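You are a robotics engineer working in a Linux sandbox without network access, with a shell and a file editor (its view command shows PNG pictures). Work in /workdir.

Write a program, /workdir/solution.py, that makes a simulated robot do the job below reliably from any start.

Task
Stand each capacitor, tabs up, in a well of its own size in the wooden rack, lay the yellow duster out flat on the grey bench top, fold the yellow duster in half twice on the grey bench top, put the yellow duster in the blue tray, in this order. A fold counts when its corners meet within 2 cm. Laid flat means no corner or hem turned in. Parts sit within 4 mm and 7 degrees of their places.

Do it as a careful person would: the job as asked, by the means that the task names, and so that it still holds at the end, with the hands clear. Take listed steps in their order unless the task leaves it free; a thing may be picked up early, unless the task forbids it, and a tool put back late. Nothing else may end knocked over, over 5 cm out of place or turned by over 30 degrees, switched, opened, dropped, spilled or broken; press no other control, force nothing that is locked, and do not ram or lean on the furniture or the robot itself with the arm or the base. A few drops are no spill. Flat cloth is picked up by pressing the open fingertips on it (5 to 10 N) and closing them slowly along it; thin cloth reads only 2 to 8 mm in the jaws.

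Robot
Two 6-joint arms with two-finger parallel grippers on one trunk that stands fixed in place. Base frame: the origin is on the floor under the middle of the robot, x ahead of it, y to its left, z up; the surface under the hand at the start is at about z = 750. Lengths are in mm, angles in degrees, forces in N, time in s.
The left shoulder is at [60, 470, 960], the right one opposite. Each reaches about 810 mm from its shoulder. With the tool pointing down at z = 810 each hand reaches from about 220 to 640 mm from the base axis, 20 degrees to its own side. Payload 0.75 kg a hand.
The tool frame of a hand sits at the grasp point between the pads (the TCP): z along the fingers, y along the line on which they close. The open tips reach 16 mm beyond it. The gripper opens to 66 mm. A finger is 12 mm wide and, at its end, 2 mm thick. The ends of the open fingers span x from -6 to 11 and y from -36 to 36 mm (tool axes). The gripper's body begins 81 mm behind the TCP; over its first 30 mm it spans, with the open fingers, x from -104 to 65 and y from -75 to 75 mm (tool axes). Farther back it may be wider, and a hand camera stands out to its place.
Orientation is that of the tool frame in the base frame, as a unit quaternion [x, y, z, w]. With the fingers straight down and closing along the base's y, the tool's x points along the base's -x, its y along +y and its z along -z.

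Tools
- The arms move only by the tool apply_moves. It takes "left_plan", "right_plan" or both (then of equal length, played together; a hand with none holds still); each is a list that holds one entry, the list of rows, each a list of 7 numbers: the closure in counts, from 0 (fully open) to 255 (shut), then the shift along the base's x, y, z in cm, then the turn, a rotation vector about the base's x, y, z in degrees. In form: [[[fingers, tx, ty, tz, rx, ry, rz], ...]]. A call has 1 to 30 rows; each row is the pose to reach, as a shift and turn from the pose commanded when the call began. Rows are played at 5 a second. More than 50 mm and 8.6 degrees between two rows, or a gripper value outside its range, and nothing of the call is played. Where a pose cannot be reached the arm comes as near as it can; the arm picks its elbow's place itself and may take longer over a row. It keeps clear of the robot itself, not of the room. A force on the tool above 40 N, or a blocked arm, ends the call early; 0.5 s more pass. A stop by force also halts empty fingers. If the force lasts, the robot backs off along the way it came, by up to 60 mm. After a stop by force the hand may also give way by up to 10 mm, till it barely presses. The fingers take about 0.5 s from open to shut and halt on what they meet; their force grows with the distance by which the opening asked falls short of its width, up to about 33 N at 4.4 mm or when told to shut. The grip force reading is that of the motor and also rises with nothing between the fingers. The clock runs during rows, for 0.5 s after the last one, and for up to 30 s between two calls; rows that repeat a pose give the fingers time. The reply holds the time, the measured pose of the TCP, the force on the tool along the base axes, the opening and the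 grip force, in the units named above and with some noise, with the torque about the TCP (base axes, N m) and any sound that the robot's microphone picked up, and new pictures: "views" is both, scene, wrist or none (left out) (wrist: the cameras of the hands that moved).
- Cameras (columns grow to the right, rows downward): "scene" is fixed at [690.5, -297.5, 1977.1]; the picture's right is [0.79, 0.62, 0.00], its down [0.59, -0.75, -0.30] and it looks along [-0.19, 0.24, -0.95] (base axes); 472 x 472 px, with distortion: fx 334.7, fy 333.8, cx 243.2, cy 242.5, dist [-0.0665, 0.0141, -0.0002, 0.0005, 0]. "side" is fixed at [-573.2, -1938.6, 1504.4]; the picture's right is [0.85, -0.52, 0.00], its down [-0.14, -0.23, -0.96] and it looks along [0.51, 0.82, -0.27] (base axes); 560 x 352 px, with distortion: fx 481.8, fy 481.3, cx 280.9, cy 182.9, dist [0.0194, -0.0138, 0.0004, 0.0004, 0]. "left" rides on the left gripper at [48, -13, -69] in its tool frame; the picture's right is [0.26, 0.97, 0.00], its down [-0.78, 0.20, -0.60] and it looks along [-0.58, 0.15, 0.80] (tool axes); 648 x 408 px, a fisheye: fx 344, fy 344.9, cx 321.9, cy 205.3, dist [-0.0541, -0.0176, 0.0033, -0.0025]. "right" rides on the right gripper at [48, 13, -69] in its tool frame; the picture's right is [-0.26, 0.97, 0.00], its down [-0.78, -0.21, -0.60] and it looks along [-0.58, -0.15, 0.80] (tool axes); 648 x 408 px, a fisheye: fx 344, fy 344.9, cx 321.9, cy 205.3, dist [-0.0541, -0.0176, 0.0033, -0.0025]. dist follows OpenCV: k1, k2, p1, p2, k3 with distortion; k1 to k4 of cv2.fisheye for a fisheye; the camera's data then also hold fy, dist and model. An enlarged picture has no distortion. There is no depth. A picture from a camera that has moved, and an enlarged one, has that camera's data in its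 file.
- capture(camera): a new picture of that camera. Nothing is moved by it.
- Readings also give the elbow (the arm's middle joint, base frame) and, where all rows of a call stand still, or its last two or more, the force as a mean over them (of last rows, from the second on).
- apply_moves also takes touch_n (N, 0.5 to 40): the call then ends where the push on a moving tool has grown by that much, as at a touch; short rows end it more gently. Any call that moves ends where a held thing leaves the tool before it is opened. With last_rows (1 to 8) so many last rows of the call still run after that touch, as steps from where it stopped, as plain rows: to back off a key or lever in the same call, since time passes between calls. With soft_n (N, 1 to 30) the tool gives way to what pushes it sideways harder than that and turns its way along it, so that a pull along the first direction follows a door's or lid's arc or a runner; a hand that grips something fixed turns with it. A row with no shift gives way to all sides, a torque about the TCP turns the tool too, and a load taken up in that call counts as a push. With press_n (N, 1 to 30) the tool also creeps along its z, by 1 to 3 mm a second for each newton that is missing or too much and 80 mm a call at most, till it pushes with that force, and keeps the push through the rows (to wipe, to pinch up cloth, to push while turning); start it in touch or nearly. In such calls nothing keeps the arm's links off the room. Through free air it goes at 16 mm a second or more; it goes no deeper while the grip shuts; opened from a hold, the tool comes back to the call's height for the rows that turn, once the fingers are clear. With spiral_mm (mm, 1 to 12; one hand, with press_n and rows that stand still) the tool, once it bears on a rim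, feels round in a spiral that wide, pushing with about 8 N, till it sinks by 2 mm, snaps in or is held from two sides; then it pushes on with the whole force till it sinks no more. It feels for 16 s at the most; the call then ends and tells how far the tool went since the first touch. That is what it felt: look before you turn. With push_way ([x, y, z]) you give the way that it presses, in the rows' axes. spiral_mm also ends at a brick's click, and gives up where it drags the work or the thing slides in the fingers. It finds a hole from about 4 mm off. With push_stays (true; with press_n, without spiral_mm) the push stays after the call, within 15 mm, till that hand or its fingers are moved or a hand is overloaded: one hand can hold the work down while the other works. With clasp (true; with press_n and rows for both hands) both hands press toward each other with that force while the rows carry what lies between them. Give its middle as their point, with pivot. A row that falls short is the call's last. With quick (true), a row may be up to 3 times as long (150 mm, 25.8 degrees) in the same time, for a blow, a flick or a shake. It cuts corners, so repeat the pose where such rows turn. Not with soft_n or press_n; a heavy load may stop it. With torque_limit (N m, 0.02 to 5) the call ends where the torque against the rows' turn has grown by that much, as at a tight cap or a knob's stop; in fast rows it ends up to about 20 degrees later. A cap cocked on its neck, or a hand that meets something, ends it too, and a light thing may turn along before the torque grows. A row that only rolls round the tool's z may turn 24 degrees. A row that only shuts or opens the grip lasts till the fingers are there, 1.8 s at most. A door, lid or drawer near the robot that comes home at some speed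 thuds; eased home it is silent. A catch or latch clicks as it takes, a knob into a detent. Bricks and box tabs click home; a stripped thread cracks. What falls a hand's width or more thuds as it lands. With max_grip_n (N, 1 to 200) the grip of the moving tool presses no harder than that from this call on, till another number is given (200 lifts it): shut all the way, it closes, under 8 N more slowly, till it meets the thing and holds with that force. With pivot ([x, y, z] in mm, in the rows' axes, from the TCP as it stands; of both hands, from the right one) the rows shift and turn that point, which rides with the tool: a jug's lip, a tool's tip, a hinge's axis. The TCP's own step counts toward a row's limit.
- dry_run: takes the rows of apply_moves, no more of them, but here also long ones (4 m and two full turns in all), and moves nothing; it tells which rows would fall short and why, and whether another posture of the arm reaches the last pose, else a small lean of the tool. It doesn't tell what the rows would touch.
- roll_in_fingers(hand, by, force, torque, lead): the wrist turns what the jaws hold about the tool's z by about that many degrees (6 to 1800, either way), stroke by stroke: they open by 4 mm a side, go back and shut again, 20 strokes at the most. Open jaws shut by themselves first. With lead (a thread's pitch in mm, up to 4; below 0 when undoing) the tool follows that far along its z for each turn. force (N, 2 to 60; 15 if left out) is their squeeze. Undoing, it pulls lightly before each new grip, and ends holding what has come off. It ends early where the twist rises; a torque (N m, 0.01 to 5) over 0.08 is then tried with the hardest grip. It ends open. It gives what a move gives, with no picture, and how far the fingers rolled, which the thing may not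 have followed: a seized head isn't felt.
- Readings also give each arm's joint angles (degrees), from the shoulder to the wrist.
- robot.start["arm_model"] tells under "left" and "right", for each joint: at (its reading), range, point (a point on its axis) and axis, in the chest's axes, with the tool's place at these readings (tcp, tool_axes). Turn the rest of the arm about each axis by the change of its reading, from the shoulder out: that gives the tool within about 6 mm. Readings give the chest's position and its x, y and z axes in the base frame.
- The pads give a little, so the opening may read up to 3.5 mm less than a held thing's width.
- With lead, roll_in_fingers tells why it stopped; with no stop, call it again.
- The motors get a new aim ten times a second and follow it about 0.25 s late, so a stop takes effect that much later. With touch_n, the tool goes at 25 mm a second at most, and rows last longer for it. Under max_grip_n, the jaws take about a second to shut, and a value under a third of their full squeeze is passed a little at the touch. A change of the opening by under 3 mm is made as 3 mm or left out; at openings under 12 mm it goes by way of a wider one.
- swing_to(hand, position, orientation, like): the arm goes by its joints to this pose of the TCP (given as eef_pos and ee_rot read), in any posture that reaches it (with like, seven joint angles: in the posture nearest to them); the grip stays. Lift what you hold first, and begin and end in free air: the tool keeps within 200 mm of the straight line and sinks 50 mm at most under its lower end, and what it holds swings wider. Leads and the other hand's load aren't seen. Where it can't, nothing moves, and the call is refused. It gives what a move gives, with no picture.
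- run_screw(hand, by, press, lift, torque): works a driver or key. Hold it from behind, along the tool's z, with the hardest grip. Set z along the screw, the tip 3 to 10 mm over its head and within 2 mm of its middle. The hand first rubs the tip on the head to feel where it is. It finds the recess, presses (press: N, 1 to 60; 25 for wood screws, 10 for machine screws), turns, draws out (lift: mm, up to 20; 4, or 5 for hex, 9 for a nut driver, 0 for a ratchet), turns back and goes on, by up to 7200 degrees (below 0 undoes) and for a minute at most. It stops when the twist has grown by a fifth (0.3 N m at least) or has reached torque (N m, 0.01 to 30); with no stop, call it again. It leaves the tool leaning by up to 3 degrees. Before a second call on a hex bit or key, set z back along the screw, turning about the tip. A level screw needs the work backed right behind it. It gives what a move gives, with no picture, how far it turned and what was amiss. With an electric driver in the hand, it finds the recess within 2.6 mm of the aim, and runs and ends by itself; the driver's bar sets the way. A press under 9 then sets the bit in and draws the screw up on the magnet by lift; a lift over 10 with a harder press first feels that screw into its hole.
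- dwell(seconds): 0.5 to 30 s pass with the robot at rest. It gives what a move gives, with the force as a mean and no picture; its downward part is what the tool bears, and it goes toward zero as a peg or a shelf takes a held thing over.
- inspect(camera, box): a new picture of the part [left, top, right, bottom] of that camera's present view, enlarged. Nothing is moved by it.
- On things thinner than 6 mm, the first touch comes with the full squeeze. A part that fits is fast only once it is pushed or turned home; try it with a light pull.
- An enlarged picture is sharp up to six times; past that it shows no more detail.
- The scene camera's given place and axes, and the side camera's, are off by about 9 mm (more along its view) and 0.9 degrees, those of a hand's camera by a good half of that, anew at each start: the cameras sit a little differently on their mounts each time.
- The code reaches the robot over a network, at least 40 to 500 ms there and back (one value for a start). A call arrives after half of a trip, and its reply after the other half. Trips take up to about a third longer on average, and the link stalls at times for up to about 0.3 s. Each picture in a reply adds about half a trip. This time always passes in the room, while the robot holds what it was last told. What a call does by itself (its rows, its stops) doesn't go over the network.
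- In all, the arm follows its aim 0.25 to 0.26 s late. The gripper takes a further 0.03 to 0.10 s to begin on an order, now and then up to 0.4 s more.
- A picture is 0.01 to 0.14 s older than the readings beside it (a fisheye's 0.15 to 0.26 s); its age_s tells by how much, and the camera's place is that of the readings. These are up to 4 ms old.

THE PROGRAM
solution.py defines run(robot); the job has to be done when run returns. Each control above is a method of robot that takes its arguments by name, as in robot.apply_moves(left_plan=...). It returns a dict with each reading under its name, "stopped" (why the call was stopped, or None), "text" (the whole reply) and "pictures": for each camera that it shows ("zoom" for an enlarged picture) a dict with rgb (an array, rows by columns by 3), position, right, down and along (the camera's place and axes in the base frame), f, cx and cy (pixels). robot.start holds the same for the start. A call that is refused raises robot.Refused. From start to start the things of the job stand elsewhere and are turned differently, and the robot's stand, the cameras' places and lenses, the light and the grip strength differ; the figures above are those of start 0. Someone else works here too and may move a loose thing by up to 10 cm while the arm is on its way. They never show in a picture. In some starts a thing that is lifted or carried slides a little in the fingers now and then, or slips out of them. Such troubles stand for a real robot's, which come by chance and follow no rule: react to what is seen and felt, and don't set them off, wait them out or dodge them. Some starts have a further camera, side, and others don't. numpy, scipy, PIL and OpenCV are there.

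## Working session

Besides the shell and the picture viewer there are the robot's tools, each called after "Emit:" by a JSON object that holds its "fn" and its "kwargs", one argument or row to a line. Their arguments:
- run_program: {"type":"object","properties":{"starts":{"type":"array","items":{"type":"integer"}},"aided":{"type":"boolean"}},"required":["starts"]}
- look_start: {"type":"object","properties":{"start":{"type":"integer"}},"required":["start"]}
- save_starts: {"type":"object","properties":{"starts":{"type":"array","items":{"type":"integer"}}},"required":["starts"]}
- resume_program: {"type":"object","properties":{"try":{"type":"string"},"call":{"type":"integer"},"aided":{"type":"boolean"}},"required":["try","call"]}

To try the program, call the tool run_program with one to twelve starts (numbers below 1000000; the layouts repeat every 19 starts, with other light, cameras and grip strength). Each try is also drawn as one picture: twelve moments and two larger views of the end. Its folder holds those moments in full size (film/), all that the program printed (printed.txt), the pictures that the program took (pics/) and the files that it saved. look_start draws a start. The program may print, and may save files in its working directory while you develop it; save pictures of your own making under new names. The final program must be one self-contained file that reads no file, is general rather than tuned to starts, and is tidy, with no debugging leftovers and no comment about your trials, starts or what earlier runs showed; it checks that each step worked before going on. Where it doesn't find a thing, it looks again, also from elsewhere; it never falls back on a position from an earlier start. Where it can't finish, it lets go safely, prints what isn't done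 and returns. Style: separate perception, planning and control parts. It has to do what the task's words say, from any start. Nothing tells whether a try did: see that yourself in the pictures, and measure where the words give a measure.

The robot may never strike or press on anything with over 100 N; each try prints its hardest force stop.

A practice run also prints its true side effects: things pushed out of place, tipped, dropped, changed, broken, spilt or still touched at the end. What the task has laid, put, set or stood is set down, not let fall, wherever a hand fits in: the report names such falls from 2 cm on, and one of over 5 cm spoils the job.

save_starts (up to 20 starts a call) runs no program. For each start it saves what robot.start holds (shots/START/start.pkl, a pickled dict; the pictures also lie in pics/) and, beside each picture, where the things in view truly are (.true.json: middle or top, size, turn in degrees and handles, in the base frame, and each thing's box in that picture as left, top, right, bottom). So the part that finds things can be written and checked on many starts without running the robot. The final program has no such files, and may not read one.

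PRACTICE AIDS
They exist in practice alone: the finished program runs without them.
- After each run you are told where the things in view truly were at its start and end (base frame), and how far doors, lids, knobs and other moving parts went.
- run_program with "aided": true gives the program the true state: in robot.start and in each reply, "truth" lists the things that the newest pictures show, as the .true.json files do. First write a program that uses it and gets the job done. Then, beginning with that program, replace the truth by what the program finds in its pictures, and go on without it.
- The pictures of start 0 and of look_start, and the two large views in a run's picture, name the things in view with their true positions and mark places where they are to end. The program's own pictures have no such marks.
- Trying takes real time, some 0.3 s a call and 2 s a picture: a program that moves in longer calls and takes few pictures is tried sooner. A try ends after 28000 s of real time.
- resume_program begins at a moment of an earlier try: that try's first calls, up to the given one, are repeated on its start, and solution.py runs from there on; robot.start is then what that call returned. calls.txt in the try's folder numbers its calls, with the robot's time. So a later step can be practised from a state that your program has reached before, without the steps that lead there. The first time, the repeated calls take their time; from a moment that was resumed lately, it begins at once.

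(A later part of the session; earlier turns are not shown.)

Emit:
{"fn": "run_program", "kwargs": {
  "starts": [0],
  "aided": true
}}

```text
start 0: the program ran to its end; ended at 10 s after 10 calls; force stops 0; side effects: none; picture: runs/002_start0/film.png
truly, at the start (base frame, mm): wooden capacitor rack middle [533.0, 343.0, 764.0], turned -85.0 degrees; blue capacitor middle [297.0, 382.0, 782.0], turned -116.0 degrees; blue capacitor middle [471.0, 536.0, 782.0], turned -70.0 degrees; white capacitor middle [423.0, 314.0, 785.0], turned -107.0 degrees; white capacitor middle [318.0, 495.0, 785.0], turned -59.0 degrees; silver capacitor middle [326.0, 596.0, 789.0], turned -101.0 degrees; silver capacitor middle [404.0, 402.0, 789.0], turned -102.0 degrees; black capacitor middle [403.0, 473.0, 793.0], turned -70.0 degrees; black capacitor middle [328.0, 293.0, 793.0], turned -62.0 degrees; yellow duster middle [431.0, 66.0, 768.0], its own corners [[517.0, 90.0, 751.0], [569.0, 37.0, 763.0], [298.0, 75.0, 752.0], [399.0, 164.0, 751.0]], 26% lying open; grey bench top top [600.0, 115.0, 750.0], turned 90.0 degrees; duster tray top [450.0, -250.0, 754.0], turned -90.0 degrees; blue tray middle [450.0, -250.0, 765.0], turned -90.0 degrees
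truly, at the end (base frame, mm): wooden capacitor rack middle [533.0, 343.0, 764.0], turned -85.0 degrees; blue capacitor middle [297.0, 382.0, 782.0], turned -116.0 degrees; blue capacitor middle [471.0, 536.0, 782.0], turned -70.0 degrees; white capacitor middle [423.0, 314.0, 785.0], turned -107.0 degrees; white capacitor middle [318.0, 495.0, 785.0], turned -59.0 degrees; silver capacitor middle [326.0, 596.0, 789.0], turned -101.0 degrees; silver capacitor middle [404.0, 402.0, 789.0], turned -102.0 degrees; black capacitor middle [403.0, 473.0, 793.0], turned -70.0 degrees; black capacitor middle [328.0, 293.0, 793.0], turned -62.0 degrees; yellow duster middle [431.0, 66.0, 768.0], its own corners [[517.0, 90.0, 751.0], [569.0, 37.0, 763.0], [298.0, 75.0, 752.0], [399.0, 164.0, 751.0]], 26% lying open; grey bench top top [600.0, 115.0, 750.0], turned 90.0 degrees; duster tray top [450.0, -250.0, 754.0], turned -90.0 degrees; blue tray middle [450.0, -250.0, 765.0], turned -90.0 degrees
ght_eef_pos': [354.5, -237.1, 996.7], 'right_ee_rot': [0.0, 1.0, -0.007, -0.011], 'right_wrist_force': [8.4, 6.3, 1.1], 'right_mean force': [8.22, 6.96, 0.97], 'right_wrist_torque': [-0.18, 0.14, -0.03], 'right_gripper_width': 66.0, 'right_gripper_force': 0.0, 'right_joint angles': [38.3, 5.1, 0.0, 95.9, 0.2, 80.5, 38.1], 'right_elbow': [128.1, -417.0, 1254.0], "left joints allow a turn about the tool's z of": [200.0, -140.0], 'chest position': [-0.2, -0.0, 960.1], 'chest axes': [[1.0, 0.0, 0.0], [0.0, 1.0, 0.0], [0.0, 0.0, 1.0]], 'truth': [{'name': 'wooden capacitor rack', 'centre': [533.0, 343.0, 764.0], 'size': [230.0, 130.0, 28.0], 'yaw': -85.0, 'tilt': 0, 'foot_top_z': [750.0, 778.0]}, {'name': 'blue capacitor', 'centre': [297.0, 382.0, 782.0], 'size': [25.0, 25.0, 64.0], 'yaw':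 -116.0, 'tilt': 0, 'foot_top_z': [750.0, 814.0]}, {'name': 'blue capacitor', 'centre': [471.0, 536.0, 782.0], 'size': [25.0, 25.0, 64.0], 'yaw': -70.0, 'tilt': 0, 'foot_top_z': [750.0, 814.0]}, {'name': 'white capacitor', 'centre': [423.0, 314.0, 785.0], 'size': [30.0, 30.0, 71.0], 'yaw': -107.0, 'tilt': 0, 'foot_top_z': [750.0, 821.0]}, {'name': 'white capacitor', 'centre': [318.0, 495.0, 785.0], 'size': [30.0, 30.0, 71.0], 'yaw': -59.0, 'tilt': 0, 'foot_top_z': [750.0, 821.0]}, {'name': 'silver capacitor', 'centre': [326.0, 596.0, 789.0], 'size': [35.0, 35.0, 79.0], 'yaw': -101.0, 'tilt': 0, 'foot_top_z': [750.0, 829.0]}, {'name': 'silver capacitor', 'centre': [404.0, 402.0, 789.0], 'size': [35.0, 35.0, 79.0], 'yaw': -102.0, 'tilt': 0, 'foot_top_z': [750.0, 829.0]}, {'name': 'black capacitor', 'centre': [403.0, 473.0, 793.0], 'size': [40.0, 40.0, 87.0], 'yaw': -70.0, 'tilt': 0, 'foot_top_z': [750.0, 837.0]}, {'name': 'black capacitor', 'centre': [328.0, 293.0, 793.0], 'size': [40.0, 40.0, 87.0], 'yaw': -62.0, 'tilt': 0, 'foot_top_z': [750.0, 837.0]}, {'name': 'yellow duster', 'centre': [431.0, 66.0, 768.0], 'corners': [[346.0, 163.0, 752.0], [328.0, 13.0, 765.0], [569.0, 37.0, 763.0], [536.0, 117.0, 766.0]], 'top_z': 810.0, 'own_corners': [[517.0, 90.0, 751.0], [569.0, 37.0, 763.0], [298.0, 75.0, 752.0], [399.0, 164.0, 751.0]], 'lies_open': 0.26}, {'name': 'grey bench top', 'top': [600.0, 115.0, 750.0], 'size': [1040.0, 680.0], 'yaw': 90.0}, {'name': 'duster tray', 'top': [450.0, -250.0, 754.0], 'size': [224.0, 274.0], 'yaw': -90.0}, {'name': 'blue tray', 'centre': [450.0, -250.0, 765.0], 'size': [230.0, 280.0, 30.0], 'yaw': -90.0, 'tilt': 0, 'foot_top_z': [750.0, 780.0]}]}
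```

```bash
cd /workdir && ls runs/002_start0 runs/002_start0/pics; cat runs/002_start0/calls.txt; cut -c1-700 runs/002_start0/printed.txt
```

```text
runs/002_start0:
calls.txt
film
film.png
pics
printed.txt
solution.py

runs/002_start0/pics:
000_left.json
000_left.png
000_right.json
000_right.png
000_scene.json
000_scene.png
000_side.json
000_side.png
002_zoom.json
002_zoom.png
003_zoom.json
003_zoom.png
004_zoom.json
004_zoom.png
005_zoom.json
005_zoom.png
006_zoom.json
006_zoom.png
008_zoom.json
008_zoom.png
009_left.json
009_left.png
011_left.json
011_left.png
1 2.0 s apply_moves
2 2.5 s inspect
3 3.2 s inspect
4 3.9 s inspect
5 4.6 s inspect
6 5.2 s inspect
7 5.9 s inspect
8 6.6 s capture
9 7.3 s dry_run
10 9.4 s apply_moves
['Refused', 'start']
dict_keys(['stopped', 'text', 't', 'left_eef_pos', 'left_ee_rot', 'left_wrist_force', 'left_wrist_torque', 'left_gripper_width', 'left_gripper_force', 'left_joint angles', 'left_elbow', 'right_eef_pos', 'right_ee_rot', 'right_wrist_force', 'right_wrist_torque', 'right_gripper_width', 'right_gripper_force', 'right_joint angles', 'right_elbow', 'chest position', 'chest axes', 'truth', 'pictures', 'arm_model'])
t: 2.0
left_eef_pos: [316.0, 324.3, 1010.3]
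left_ee_rot: [0.001, 1.0, 0.003, -0.003]
left_wrist_force: [3.3, -1.4, 3.1]
left_wrist_torque: [0.11, 0.28, -0.04]
left_gripper_width: 66.0
left_gripper_force: 0.1
left_joint angles: [29.7, -11.0, 0.0, 111.7, 0.0, 79.8, 29.6]
left_elbow: [60.8, 469.2, 1266.0]
right_eef_pos: [355.3, -235.2, 997.2]
right_ee_rot: [-0.001, 1.0, -0.007, -0.011]
right_wrist_force: [11.6, 9.2, 2.4]
right_wrist_torque: [-0.25, 0.24, -0.02]
right_gripper_width: 66.0
right_gripper_force: 0.1
right_joint angles: [38.5, 5.4, 0.0, 95.3, 0.1, 80.7, 38.3]
right_elbow: [129.0, -415.1, 1252.8]
right joints allow a turn about the tool's z of: [130.0, -210.0]
chest position: [-0.2, -0.0, 960.1]
chest axes: [[1.0, 0.0, 0.0], [0.0, 1.0, 0.0], [0.0, 0.0, 1.0]]
5.21 times; it has an f, cx and cy of its own 0.8460228443145752
{'position': array([ 690.5, -297.5, 1977.1]), 'right': array([0.7852, 0.6192, 0.    ]), 'down': array([ 0.5897, -0.7478, -0.305 ]), 'along': array([-0.1888,  0.2395, -0.9524]), 'f': 1745.1, 'cx': 210.9, 'cy': 312.3, 'age_s': 0.038, 'rgb': (472, 472, 3)}
5.81 times; it has an f, cx and cy of its own 0.8206038475036621
{'position': array([ 690.5, -297.5, 1977.1]), 'right': array([0.7852, 0.6192, 0.    ]), 'down': array([ 0.5897, -0.7478, -0.305 ]), 'along': array([-0.1888,  0.2395, -0.9524]), 'f': 1944.1, 'cx': -167.5, 'cy': 544.7, 'age_s': 0.049, 'rgb': (472, 472, 3)}
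3.83 times; it has an f, cx and cy of its own 0.9816360473632812
{'position': array([ 690.5, -297.5, 1977.1]), 'right': array([0.7852, 0.6192, 0.    ]), 'down': array([ 0.5897, -0.7478, -0.305 ]), 'along': array([-0.1888,  0.2395, -0.9524]), 'f': 1281.7, 'cx': 61.1, 'cy': 592.8, 'age_s': 0.038, 'rgb': (472, 472, 3)}
2.83 times; it has an f, cx and cy of its own 0.971285343170166
{'position': array([ 690.5, -297.5, 1977.1]), 'right': array([0.7852, 0.6192, 0.    ]), 'down': array([ 0.5897, -0.7478, -0.305 ]), 'along': array([-0.1888,  0.2395, -0.9524]), 'f': 946.9, 'cx': -149.8, 'cy': 346.1, 'age_s': 0.033, 'rgb': (472, 472, 3)}
2.58 times; it has an f, cx and cy of its own
{'position': array([ 268.8,  311.2, 1079.3]), 'right': array([-0.2541,  0.9672,  0.0066]), 'down': array([0.7796, 0.2007, 0.5932]), 'along': array([ 0.5725,  0.1558, -0.8049]), 'f': 887.6, 'cx': 436.8, 'cy': 309.7, 'age_s': 0.218, 'rgb': (648, 648, 3)}
{'position': array([ 268.8,  311.2, 1079.3]), 'right': array([-0.2541,  0.9672,  0.0066]), 'down': array([0.7796, 0.2007, 0.5932]), 'along': array([ 0.5725,  0.1558, -0.8049]), 'f': 466.4, 'cx': 316.1, 'cy': 503.5, 'age_s': 0.223, 'rgb': (648, 648, 3)}
dict_keys(['stopped', 'text', 'taken', 'truth', 'pictures']) taken
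{'stopped': None, 'text': 'left hand would fall short: row 1 (row 1: the arm is stretched; short by 129.0 mm and 0.0 degrees; no clear posture reaches the last pose from here)', 'left hand would fall short': 'row 1 (row 1: the arm is stretched; short by 129.0 mm and 0.0 degrees; no clear posture reaches the last pose from here)', 'truth': [{'name': 'wooden capacitor rack', 'centre': [533.0, 343.0, 764.0], 'size': [230.0, 130.0, 28.0], 'yaw': -85.0, 'tilt': 0, 'foot_top_z': [750.0, 778.0]}, {'name': 'blue capacitor', 'centre': [297.0, 382.0, 782.0], 'size': [25.0, 25.0, 64.0], 'yaw': -116.0, 'tilt': 0, 'foot_top_z': [750.0, 814.0]}, {'name': 'blue capacitor', 'centre': [471.0, 536.0, 782.0], 
{'stopped': None, 'text': "t: 9.4\nleft_eef_pos: [315.5, 324.4, 1010.0]\nleft_ee_rot: [0.002, 1.0, 0.002, -0.005]\nleft_wrist_force: [-0.9, -1.1, 0.0]\nleft_mean force: [-0.88, 0.1, -0.92]\nleft_wrist_torque: [0.06, -0.01, 0.01]\nleft_gripper_width: 0.0\nleft_gripper_force: 25.3\nleft_joint angles: [29.6, -11.0, 0.0, 111.8, 0.2, 79.8, 29.3]\nleft_elbow: [60.8, 469.2, 1266.0]\nright_eef_pos: [354.5, -237.1, 996.7]\nright_ee_rot: [0.0, 1.0, -0.007, -0.011]\nright_wrist_force: [8.4, 6.3, 1.1]\nright_mean force: [8.22, 6.96, 0.97]\nright_wrist_torque: [-0.18, 0.14, -0.03]\nright_gripper_width: 66.0\nright_gripper_force: 0.0\nright_joint angles: [38.3, 5.1, 0.0, 95.9, 0.2, 80.5, 38.1]\nright_elbo
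```

```bash
cd /workdir && cat > mont.py <<'EOF'
import sys,cv2,numpy as np,os
def mont(files,out,cols=3,h=480,labels=True):
    ims=[]
    for f in files:
        im=cv2.imread(f) if isinstance(f,str) else f
        s=h/im.shape[0]
        im=cv2.resize(im,None,fx=s,fy=s,interpolation=cv2.INTER_AREA if s<1 else cv2.INTER_CUBIC)
        if labels and isinstance(f,str): cv2.putText(im,os.path.basename(f)[:-4],(3,14),0,0.5,(0,0,255),1)
        ims.append(im)
    rows=[np.hstack(ims[i:i+cols]) for i in range(0,len(ims),cols)]
    W=max(r.shape[1] for r in rows)
    cv2.imwrite(out,np.vstack([np.pad(r,((0,0),(0,W-r.shape[1]),(0,0))) for r in rows]))
if __name__=='__main__':
    mont(sys.argv[4:],sys.argv[1],int(sys.argv[2]),int(sys.argv[3]))
EOF
P=runs/002_start0/pics; python3 mont.py v/a.png 3 560 $P/002_zoom.png $P/003_zoom.png $P/004_zoom.png $P/005_zoom.png $P/006_zoom.png $P/008_zoom.png
```

```text
(no output)
```

View /workdir/v/a.png

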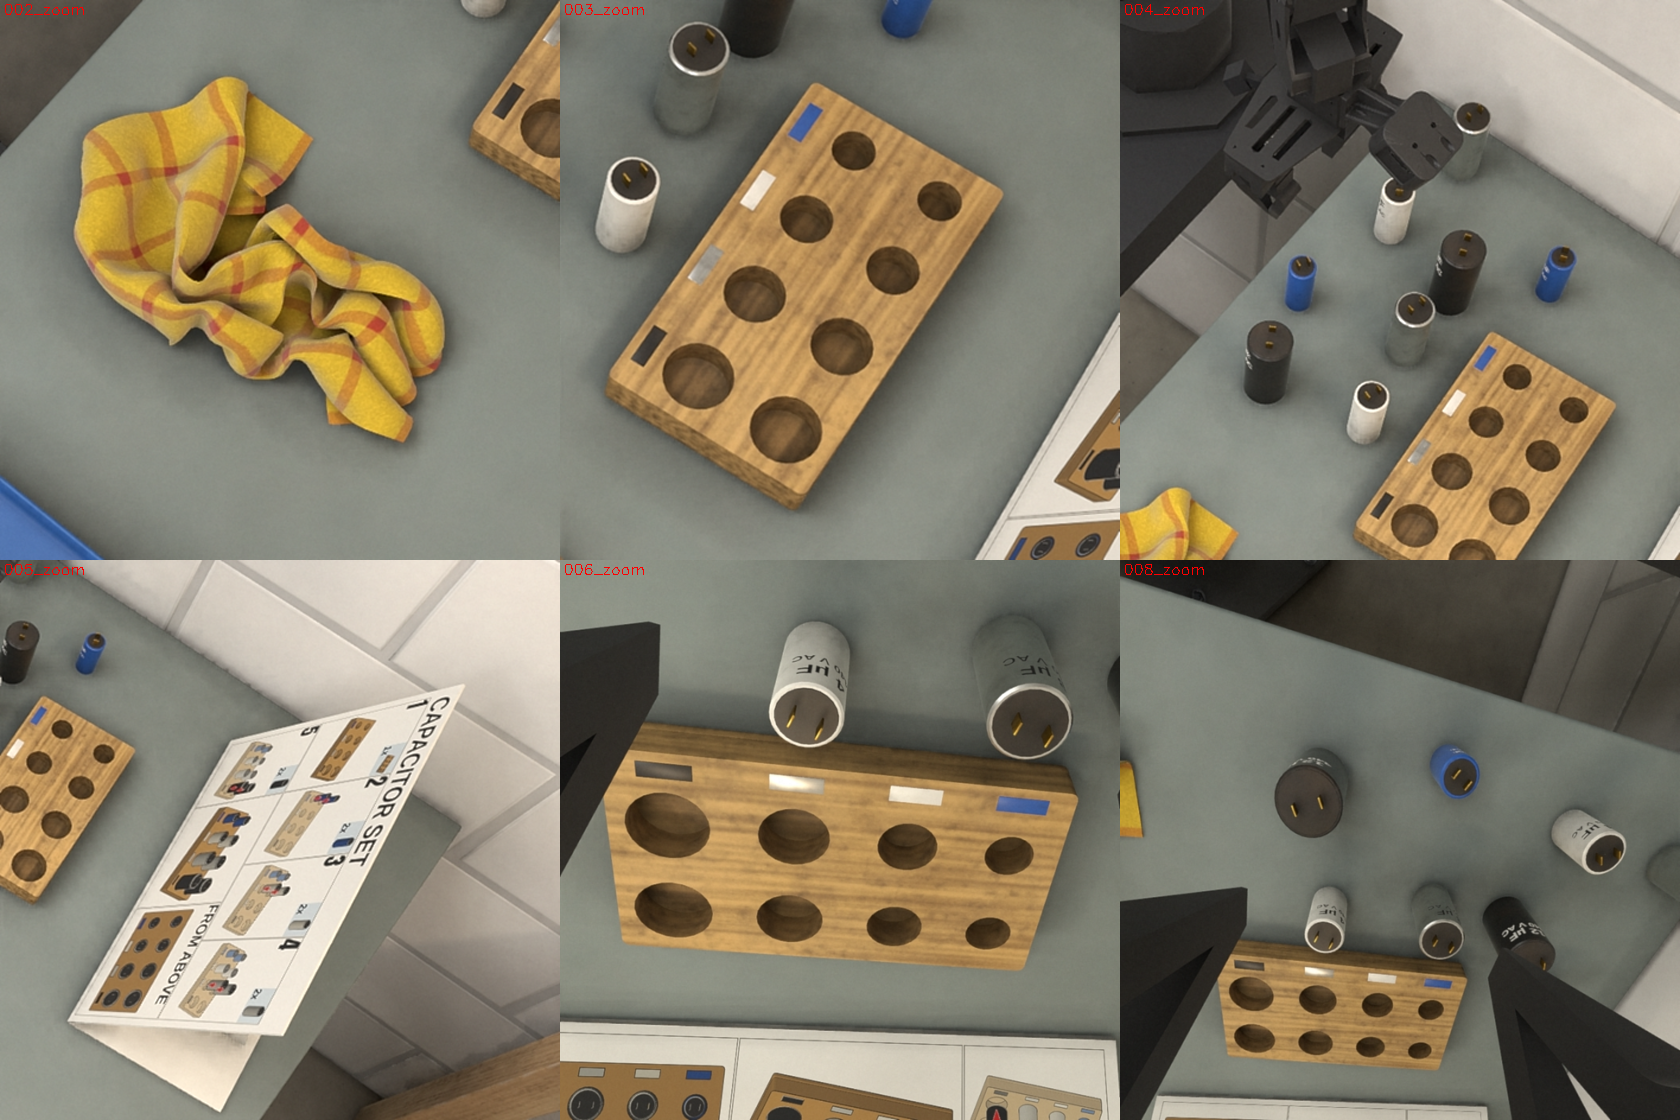

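```bash
cd /workdir
cat > geo.py <<'EOF'
import numpy as np, cv2, json
from scipy.spatial.transform import Rotation as Rot
class Cam:
    def __init__(s,d,rgb=None):
        s.rgb=d['rgb'] if rgb is None else rgb
        s.p=np.array(d['position'],float)
        R=np.array([d['right'],d['down'],d['along']],float).T
        U,_,Vt=np.linalg.svd(R); s.R=U@Vt
        s.f=np.array([d['f'],d.get('fy',d['f'])]); s.c=np.array([d['cx'],d['cy']])
        s.model=d.get('model'); s.dist=np.array(d.get('dist',[]),float)
    def project(s,P):
        q=(np.asarray(P,float)-s.p)@s.R
        if s.model=='fisheye':
            r=np.hypot(q[...,0],q[...,1])+1e-9; t=np.arctan2(r,q[...,2]); k=s.dist;t2=t*t
            xy=q[...,:2]*(t*(1+t2*(k[0]+t2*(k[1]+t2*(k[2]+t2*k[3]))))/r)[...,None]
        else:
            xy=q[...,:2]/np.maximum(q[...,2:],1e-6)
            if s.model=='radial':
                k=s.dist;x,y=xy[...,0],xy[...,1];r2=x*x+y*y;g=1+r2*(k[0]+r2*(k[1]+r2*k[4]))
                xy=np.stack([x*g+2*k[2]*x*y+k[3]*(r2+2*x*x),y*g+k[2]*(r2+2*y*y)+2*k[3]*x*y],-1)
        return xy*s.f+s.c
    def top(s,x0,y0,x1,y1,z,res=1.0):
        X,Y=np.meshgrid(np.arange(x1,x0,-res),np.arange(y1,y0,-res),indexing='ij')
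        uv=s.project(np.stack([X,Y,X*0+z],-1)).astype(np.float32)
        return cv2.remap(s.rgb,uv[...,0],uv[...,1],cv2.INTER_LINEAR)
def load(f):
    return Cam(json.load(open(f+'.json')),cv2.imread(f+'.png')[...,::-1].copy())
EOF
python3 -c "
from geo import *
c=load('runs/002_start0/pics/003_zoom')
a=np.radians(-85);ex=np.array([np.cos(a),np.sin(a),0]);ey=np.array([-np.sin(a),np.cos(a),0])
V,U=np.meshgrid(np.arange(100,-100,-.25),np.arange(-150,150,.25),indexing='ij')
P=np.array([533,343,778])+U[...,None]*ex+V[...,None]*ey
uv=c.project(P).astype(np.float32)
im=cv2.remap(c.rgb,uv[...,0],uv[...,1],cv2.INTER_CUBIC)
cv2.imwrite('v/a.png',im[...,::-1])
"

```

```text
(no output)
```

View /workdir/v/a.png

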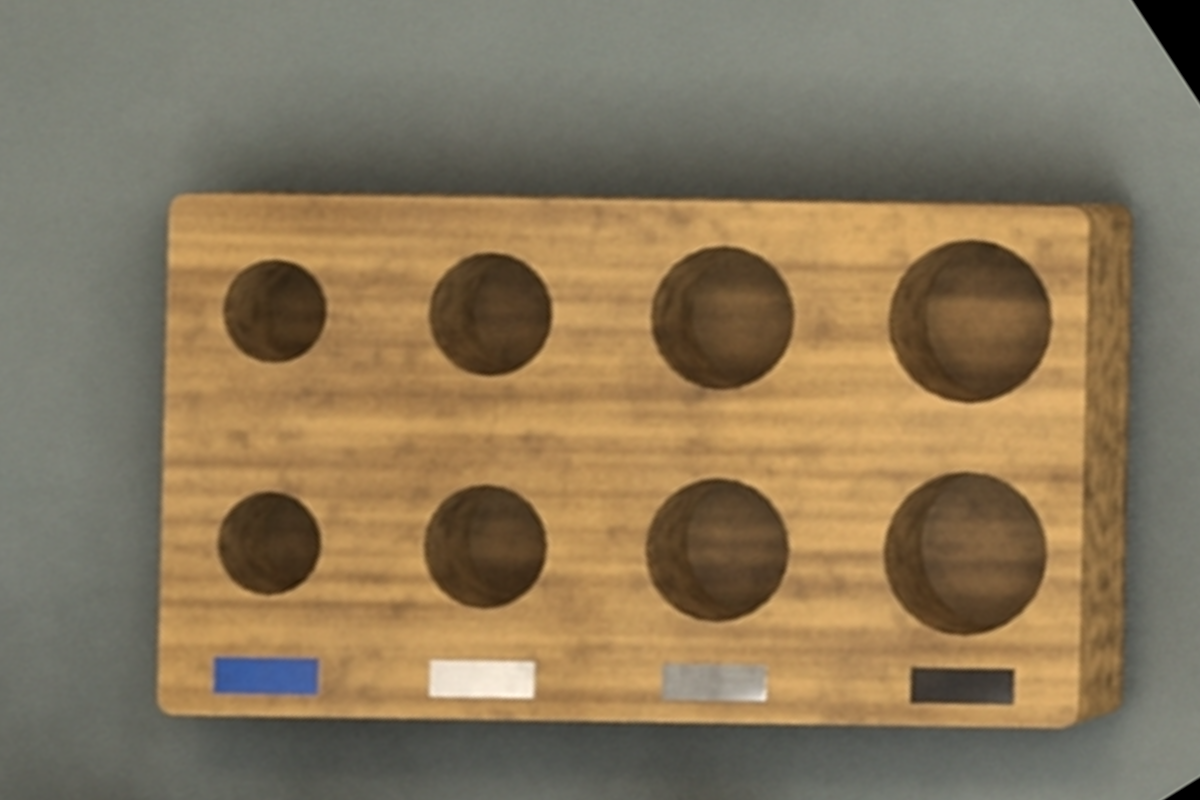

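```bash
cd /workdir && cat > solution.py <<'EOF'
import numpy as np, time, pickle
from scipy.spatial.transform import Rotation as Rot
DOWN=np.diag([-1.,1,-1])
def ori(yaw=0,pitch=0,roll=0):
    return (Rot.from_euler('z',yaw,degrees=True)*Rot.from_euler('y',-pitch,degrees=True)*Rot.from_euler('x',roll,degrees=True)).as_matrix()@DOWN
log=[]
def run(robot):
    st={'r':robot.start}
    cmd={h:(np.array(robot.start[h+'_eef_pos']),Rot.from_quat(robot.start[h+'_ee_rot']).as_matrix()) for h in('left','right')}
    def move(h,p,R,g=0,views='wrist'):
        p0,R0=cmd[h]; d=np.array(p)-p0; w=Rot.from_matrix(R@R0.T).as_rotvec(degrees=True)
        n=int(max(np.linalg.norm(d)/30,np.linalg.norm(w)/7))+1
        rows=[[g,*(d*k/n/10),*(w*k/n)] for k in range(1,n+1)]
        rows+=[rows[-1]]*4
        r=robot.apply_moves(**{h+'_plan':[[list(map(float,x)) for x in rows]]},views=views)
        cmd[h]=(np.array(p,float),R)
        Rm=Rot.from_quat(r[h+'_ee_rot']).as_matrix()
        print(h,p,np.round(np.array(r[h+'_eef_pos'])-p,1),np.round(Rot.from_matrix(Rm@R.T).as_rotvec(degrees=True),1),r[h+'_wrist_force'],r['stopped'],r[h+'_joint angles'])
        r['hand']=h; r['cmd']=cmd[h]; log.append(r)
    move('right',[300,-250,1000],ori(),views='scene')
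    for p,o in [((330,340,950),(0,0,0)),((400,340,950),(0,0,0)),((470,340,950),(0,0,0)),((540,340,950),(0,0,0)),((540,340,880),(0,0,0)),((470,340,900),(0,0,0)),
                ((470,250,920),(0,0,0)),((470,450,920),(0,0,0)),((470,450,920),(-40,0,0)),((470,250,920),(40,0,0)),((500,250,920),(80,0,0)),((500,340,920),(40,0,0)),((500,340,920),(-40,0,0)),((500,400,920),(-80,0,0)),
                ((400,500,920),(-40,0,0)),((320,500,920),(-30,0,0)),((320,350,920),(0,0,0)),((320,200,920),(20,0,0)),((420,150,920),(50,0,0)),((450,340,920),(0,25,0)),((500,340,920),(0,-20,0)),((480,340,920),(0,0,20)),((480,340,920),(0,0,-20)),((470,340,950),(0,0,0)),((470,340,1050),(0,0,0)),((470,340,950),(0,0,0)),((250,470,1050),(0,0,0))]:
        move('left',p,ori(*o))
    for p,o in [((330,0,950),(60,0,0)),((400,0,950),(60,20,0)),((400,50,900),(70,30,0)),((450,50,900),(80,30,0)),((450,100,900),(80,45,0)),((400,-50,900),(80,10,0)),((400,-150,900),(80,10,0)),((500,-100,900),(80,20,0)),((550,0,900),(90,35,0))]:
        move('right',p,ori(*o))
    pickle.dump((robot.start,log),open('log.pkl','wb'))
EOF
```

```text
(no output)
```

Emit:
{"fn": "run_program", "kwargs": {
  "starts": [0,12]
}}

```text
start 0: the program ran to its end; ended at 114 s after 37 calls; force stops 0; side effects: none; picture: runs/003_start0/film.png
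truly, at the start (base frame, mm): wooden capacitor rack middle [533.0, 343.0, 764.0], turned -85.0 degrees; blue capacitor middle [297.0, 382.0, 782.0], turned -116.0 degrees; blue capacitor middle [471.0, 536.0, 782.0], turned -70.0 degrees; white capacitor middle [423.0, 314.0, 785.0], turned -107.0 degrees; white capacitor middle [318.0, 495.0, 785.0], turned -59.0 degrees; silver capacitor middle [326.0, 596.0, 789.0], turned -101.0 degrees; silver capacitor middle [404.0, 402.0, 789.0], turned -102.0 degrees; black capacitor middle [403.0, 473.0, 793.0], turned -70.0 degrees; black capacitor middle [328.0, 293.0, 793.0], turned -62.0 degrees; yellow duster middle [431.0, 66.0, 768.0], its own corners [[517.0, 90.0, 751.0], [569.0, 37.0, 763.0], [298.0, 75.0, 752.0], [399.0, 164.0, 751.0]], 26% lying open; grey bench top top [600.0, 115.0, 750.0], turned 90.0 degrees; duster tray top [450.0, -250.0, 754.0], turned -90.0 degrees; blue tray middle [450.0, -250.0, 765.0], turned -90.0 degrees
truly, at the end (base frame, mm): wooden capacitor rack middle [533.0, 343.0, 764.0], turned -85.0 degrees; blue capacitor middle [297.0, 382.0, 782.0], turned -116.0 degrees; blue capacitor middle [471.0, 536.0, 782.0], turned -70.0 degrees; white capacitor middle [423.0, 314.0, 785.0], turned -107.0 degrees; white capacitor middle [318.0, 495.0, 785.0], turned -59.0 degrees; silver capacitor middle [326.0, 596.0, 789.0], turned -101.0 degrees; silver capacitor middle [404.0, 402.0, 789.0], turned -102.0 degrees; black capacitor middle [403.0, 473.0, 793.0], turned -70.0 degrees; black capacitor middle [328.0, 293.0, 793.0], turned -62.0 degrees; yellow duster middle [431.0, 66.0, 768.0], its own corners [[517.0, 90.0, 751.0], [569.0, 37.0, 763.0], [298.0, 75.0, 752.0], [399.0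, 164.0, 751.0]], 26% lying open; grey bench top top [600.0, 115.0, 750.0], turned 90.0 degrees; duster tray top [450.0, -250.0, 754.0], turned -90.0 degrees; blue tray middle [450.0, -250.0, 765.0], turned -90.0 degrees
9] [-1.   1.1 -0.5] [11.3, 0.3, 0.3] None [-7.0, -10.2, 0.0, 129.8, 0.9, 61.7, -38.0]
left (320, 350, 920) [-1.7  1.1  0.2] [-0.2  0.1  0.1] [-9.3, 4.8, -3.0] None [24.5, -7.1, 0.0, 126.0, 0.3, 61.2, 24.5]
left (320, 200, 920) [-1.2  3.  -0.1] [ 0.3 -0.2 -0.1] [-8.6, 9.7, -1.2] None [46.0, 8.2, 0.0, 107.3, -0.3, 64.7, 66.0]
left (420, 150, 920) [-2.8  0.1 -3.6] [ 0.8 -0.3 -0.3] [-12.6, 10.2, -2.4] None [42.2, 27.6, 0.0, 78.3, -0.8, 74.4, 92.0]
left (450, 340, 920) [-1.7 -1.2 -9.8] [0.3 1.2 0.1] [11.1, -6.0, -1.5] None [23.3, 4.4, 0.0, 118.2, -16.1, 36.7, 34.5]
left (500, 340, 920) [-2.  -0.8 -2.1] [0.1 0.  0.1] [-18.3, 4.0, -1.9] None [14.5, 37.2, 0.0, 63.8, 4.9, 98.5, 14.4]
left (480, 340, 920) [ -1.1   1.4 -13. ] [ 0.2  1.5 -0.3] [15.1, -6.7, -1.4] None [25.0, 26.5, 0.0, 84.4, -17.9, 79.7, 29.2]
left (480, 340, 920) [ -2.3  -0.1 -12.8] [-0.   1.8  0.2] [11.6, -2.4, -2.6] None [8.3, 19.6, 0.0, 95.7, 22.1, 65.2, -0.7]
left (470, 340, 950) [ -2.9   1.5 -15. ] [0.3 1.6 0.2] [-0.5, 1.1, -6.8] None [17.4, 17.6, 0.0, 90.6, 0.3, 73.5, 17.5]
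left (470, 340, 1050) [  2.3  -0.5 -14.9] [0.3 1.7 0.1] [-2.6, 0.3, -7.1] None [17.4, 15.7, 0.0, 73.9, 0.2, 92.2, 17.5]
left (470, 340, 950) [ 0.8 -0.7  2.2] [-0.3 -0.3  0.2] [2.3, -0.6, 6.1] None [17.5, 16.1, 0.0, 89.3, 0.2, 74.2, 17.6]
left (250, 470, 1050) [ 3.  -2.7  0.8] [-0.5 -0.1  0.2] [9.4, -2.4, 5.3] None [0.3, -31.7, 0.0, 120.9, 0.5, 90.8, 0.5]
right (330, 0, 950) [ 0.8 -4.7  7.9] [ 0.7  1.1 -0.4] [-12.1, -21.5, -5.5] None [59.3, 39.9, 0.0, 49.0, 1.3, 91.0, -0.3]
right (400, 0, 950) [ -1.6  -0.9 -13.7] [-1.1  2.5  0.3] [13.6, 19.5, 1.9] None [52.9, 35.2, 0.0, 63.3, 4.1, 64.1, -8.4]
right (400, 50, 900) [ 0.9 -1.2 10.1] [0.7 1.1 0.4] [2.3, 2.9, 5.1] None [53.7, 38.7, 0.0, 65.6, 12.6, 47.5, -22.5]
right (450, 50, 900) [-3.2  0.1  3.5] [-0.   1.5  0.8] [-17.7, -18.9, -2.1] None [48.3, 49.3, 0.0, 47.1, 19.3, 60.0, -38.3]
right (450, 100, 900) [ 0.7 -2.1  7.4] [0.  1.1 0.9] [3.2, 3.2, 5.0] None [49.1, 51.2, 0.0, 48.8, 32.7, 45.0, -47.5]
right (400, -50, 900) [ -2.8  -0.1 -10.7] [-0.7  2.8  0.3] [13.1, 15.4, -2.8] None [48.7, 36.7, 0.0, 68.5, 7.3, 68.8, -33.7]
right (400, -150, 900) [-2.  -0.3 -5.1] [-0.6  3.   0.3] [13.1, 11.9, -1.0] None [40.0, 23.2, 0.0, 90.5, 8.9, 61.6, -43.9]
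right (500, -100, 900) [-3.5 -1.8  7. ] [0.1 1.7 0.5] [-15.9, -11.6, -2.2] None [34.9, 38.2, 0.0, 64.1, 16.7, 65.6, -50.7]
right (550, 0, 900) [ -8.5 -20.1  -5.8] [-3.   2.7 -0.9] [3.9, 4.0, -0.2] None [35.2, 67.2, 0.0, 14.7, 27.1, 80.9, -53.3]

start 12: the program ran to its end; ended at 111 s after 37 calls; force stops 0; side effects: none; picture: runs/003_start12/film.png
truly, at the start (base frame, mm): wooden capacitor rack middle [529.0, 356.0, 764.0], turned -83.0 degrees; blue capacitor middle [412.0, 289.0, 782.0], turned -74.0 degrees; blue capacitor middle [514.0, 599.0, 782.0], turned -84.0 degrees; white capacitor middle [423.0, 190.0, 785.0], turned -120.0 degrees; white capacitor middle [311.0, 485.0, 785.0], turned -92.0 degrees; silver capacitor middle [454.0, 554.0, 789.0], turned -80.0 degrees; silver capacitor middle [379.0, 416.0, 789.0], turned -67.0 degrees; black capacitor middle [515.0, 536.0, 793.0], turned -84.0 degrees; black capacitor middle [325.0, 222.0, 793.0], turned -107.0 degrees; yellow duster middle [431.0, 66.0, 768.0], its own corners [[517.0, 90.0, 751.0], [569.0, 37.0, 763.0], [298.0, 75.0, 752.0], [399.0, 164.0, 751.0]], 26% lying open; grey bench top top [600.0, 115.0, 750.0], turned 90.0 degrees; duster tray top [450.0, -250.0, 754.0], turned -90.0 degrees; blue tray middle [450.0, -250.0, 765.0], turned -90.0 degrees
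truly, at the end (base frame, mm): wooden capacitor rack middle [529.0, 356.0, 764.0], turned -83.0 degrees; blue capacitor middle [412.0, 289.0, 782.0], turned -74.0 degrees; blue capacitor middle [514.0, 599.0, 782.0], turned -84.0 degrees; white capacitor middle [423.0, 190.0, 785.0], turned -120.0 degrees; white capacitor middle [311.0, 485.0, 785.0], turned -92.0 degrees; silver capacitor middle [454.0, 554.0, 789.0], turned -80.0 degrees; silver capacitor middle [379.0, 416.0, 789.0], turned -67.0 degrees; black capacitor middle [515.0, 536.0, 793.0], turned -84.0 degrees; black capacitor middle [325.0, 222.0, 793.0], turned -107.0 degrees; yellow duster middle [431.0, 66.0, 768.0], its own corners [[517.0, 90.0, 751.0], [569.0, 37.0, 763.0], [298.0, 75.0, 752.0], [399.0, 164.0, 751.0]], 26% lying open; grey bench top top [600.0, 115.0, 750.0], turned 90.0 degrees; duster tray top [450.0, -250.0, 754.0], turned -90.0 degrees; blue tray middle [450.0, -250.0, 765.0], turned -90.0 degrees; leaflet middle [785.0, 306.0, 883.0], turned -82.0 degrees
.6  1.1 -0.3] [11.6, 0.4, -0.1] None [-6.7, -9.8, 0.0, 129.4, 0.6, 61.6, -37.3]
left (320, 350, 920) [-3.5  2.6  0.3] [ 0.   0.1 -0.3] [-8.9, 4.9, -2.2] None [24.6, -7.5, 0.0, 126.4, 0.0, 61.1, 24.2]
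left (320, 200, 920) [-3.8  3.6 -1.6] [ 0.5 -0.1 -0.3] [-8.8, 9.8, -2.4] None [46.3, 8.0, 0.0, 107.9, -0.4, 64.4, 66.2]
left (420, 150, 920) [-5.5  3.6 -4.2] [ 0.8 -0.  -0.5] [-14.2, 11.5, -3.4] None [42.0, 27.0, 0.0, 79.4, -0.5, 74.2, 91.7]
left (450, 340, 920) [  0.2  -1.  -10.3] [0.5 1.2 0.2] [12.4, -7.3, -0.4] None [23.2, 4.7, 0.0, 117.8, -16.3, 36.7, 34.6]
left (500, 340, 920) [-2.7  1.6 -3. ] [0.1 0.  0.1] [-20.2, 5.1, -2.4] None [14.2, 37.0, 0.0, 64.4, 4.8, 98.2, 14.2]
left (480, 340, 920) [ -0.5   1.3 -14.2] [ 0.3  1.7 -0.2] [16.6, -7.6, -0.3] None [25.0, 26.9, 0.0, 84.1, -17.9, 79.9, 29.4]
left (480, 340, 920) [ -2.1   0.3 -13.2] [0.5 1.7 0.2] [16.4, -3.0, -0.7] None [8.5, 19.6, 0.0, 95.6, 21.6, 65.1, -0.4]
left (470, 340, 950) [ -2.7   1.2 -15. ] [0.5 2.1 0. ] [-0.5, 0.4, -7.1] None [17.5, 18.0, 0.0, 89.9, 0.1, 74.2, 17.4]
left (470, 340, 1050) [  1.5  -1.4 -14.3] [ 0.5  1.9 -0.1] [-2.7, 1.6, -8.0] None [17.7, 15.8, 0.0, 73.6, 0.1, 92.6, 17.5]
left (470, 340, 950) [ 2.  -2.3  1.9] [-0.2 -0.2 -0.1] [0.3, 1.0, 5.4] None [17.8, 16.6, 0.0, 88.7, 0.1, 74.5, 17.6]
left (250, 470, 1050) [ 3.4 -1.8  1.3] [-0.1  0.1  0. ] [10.3, -1.8, 5.2] None [0.4, -31.6, 0.0, 120.8, 0.1, 90.9, 0.4]
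right (330, 0, 950) [ 0.5 -2.5  6.8] [ 0.4  1.2 -0.4] [-11.8, -20.1, -5.7] None [59.5, 40.7, 0.0, 47.8, 1.2, 91.7, -0.1]
right (400, 0, 950) [ -3.   -0.9 -15.6] [-1.3  2.3  0.5] [12.8, 17.9, 0.2] None [53.1, 35.2, 0.0, 63.7, 4.0, 63.8, -8.5]
right (400, 50, 900) [-0.4 -4.9  6.4] [0.4 1.1 0.8] [2.1, 1.2, 3.5] None [53.5, 38.3, 0.0, 67.0, 13.0, 46.9, -23.4]
right (450, 50, 900) [-2.  -3.8  3.3] [0.1 1.6 0.7] [-16.1, -17.3, -0.7] None [48.0, 48.6, 0.0, 48.6, 19.5, 59.4, -38.9]
right (450, 100, 900) [ 0.7 -3.2  6.3] [-0.1  1.5  0.7] [-3.0, -3.6, 4.0] None [49.0, 51.2, 0.0, 49.1, 32.7, 45.0, -47.3]
right (400, -50, 900) [ -1.   -2.7 -12.5] [-0.8  3.   0.6] [12.5, 15.5, -2.5] None [48.3, 36.8, 0.0, 68.6, 7.5, 68.9, -34.4]
right (400, -150, 900) [-0.7 -0.2 -6.2] [-0.8  3.2  0.4] [11.9, 10.7, -1.0] None [40.0, 23.5, 0.0, 90.2, 8.9, 61.8, -44.2]
right (500, -100, 900) [-2.3 -1.2  5. ] [0.1 2.  0.5] [-16.4, -10.0, -1.5] None [34.8, 38.7, 0.0, 63.6, 16.8, 65.9, -50.6]
right (550, 0, 900) [ -7.6 -19.    1.2] [-2.4  2.1 -1. ] [-6.6, -4.4, 1.4] None [35.2, 67.0, 0.0, 13.9, 27.3, 81.0, -53.3]
```

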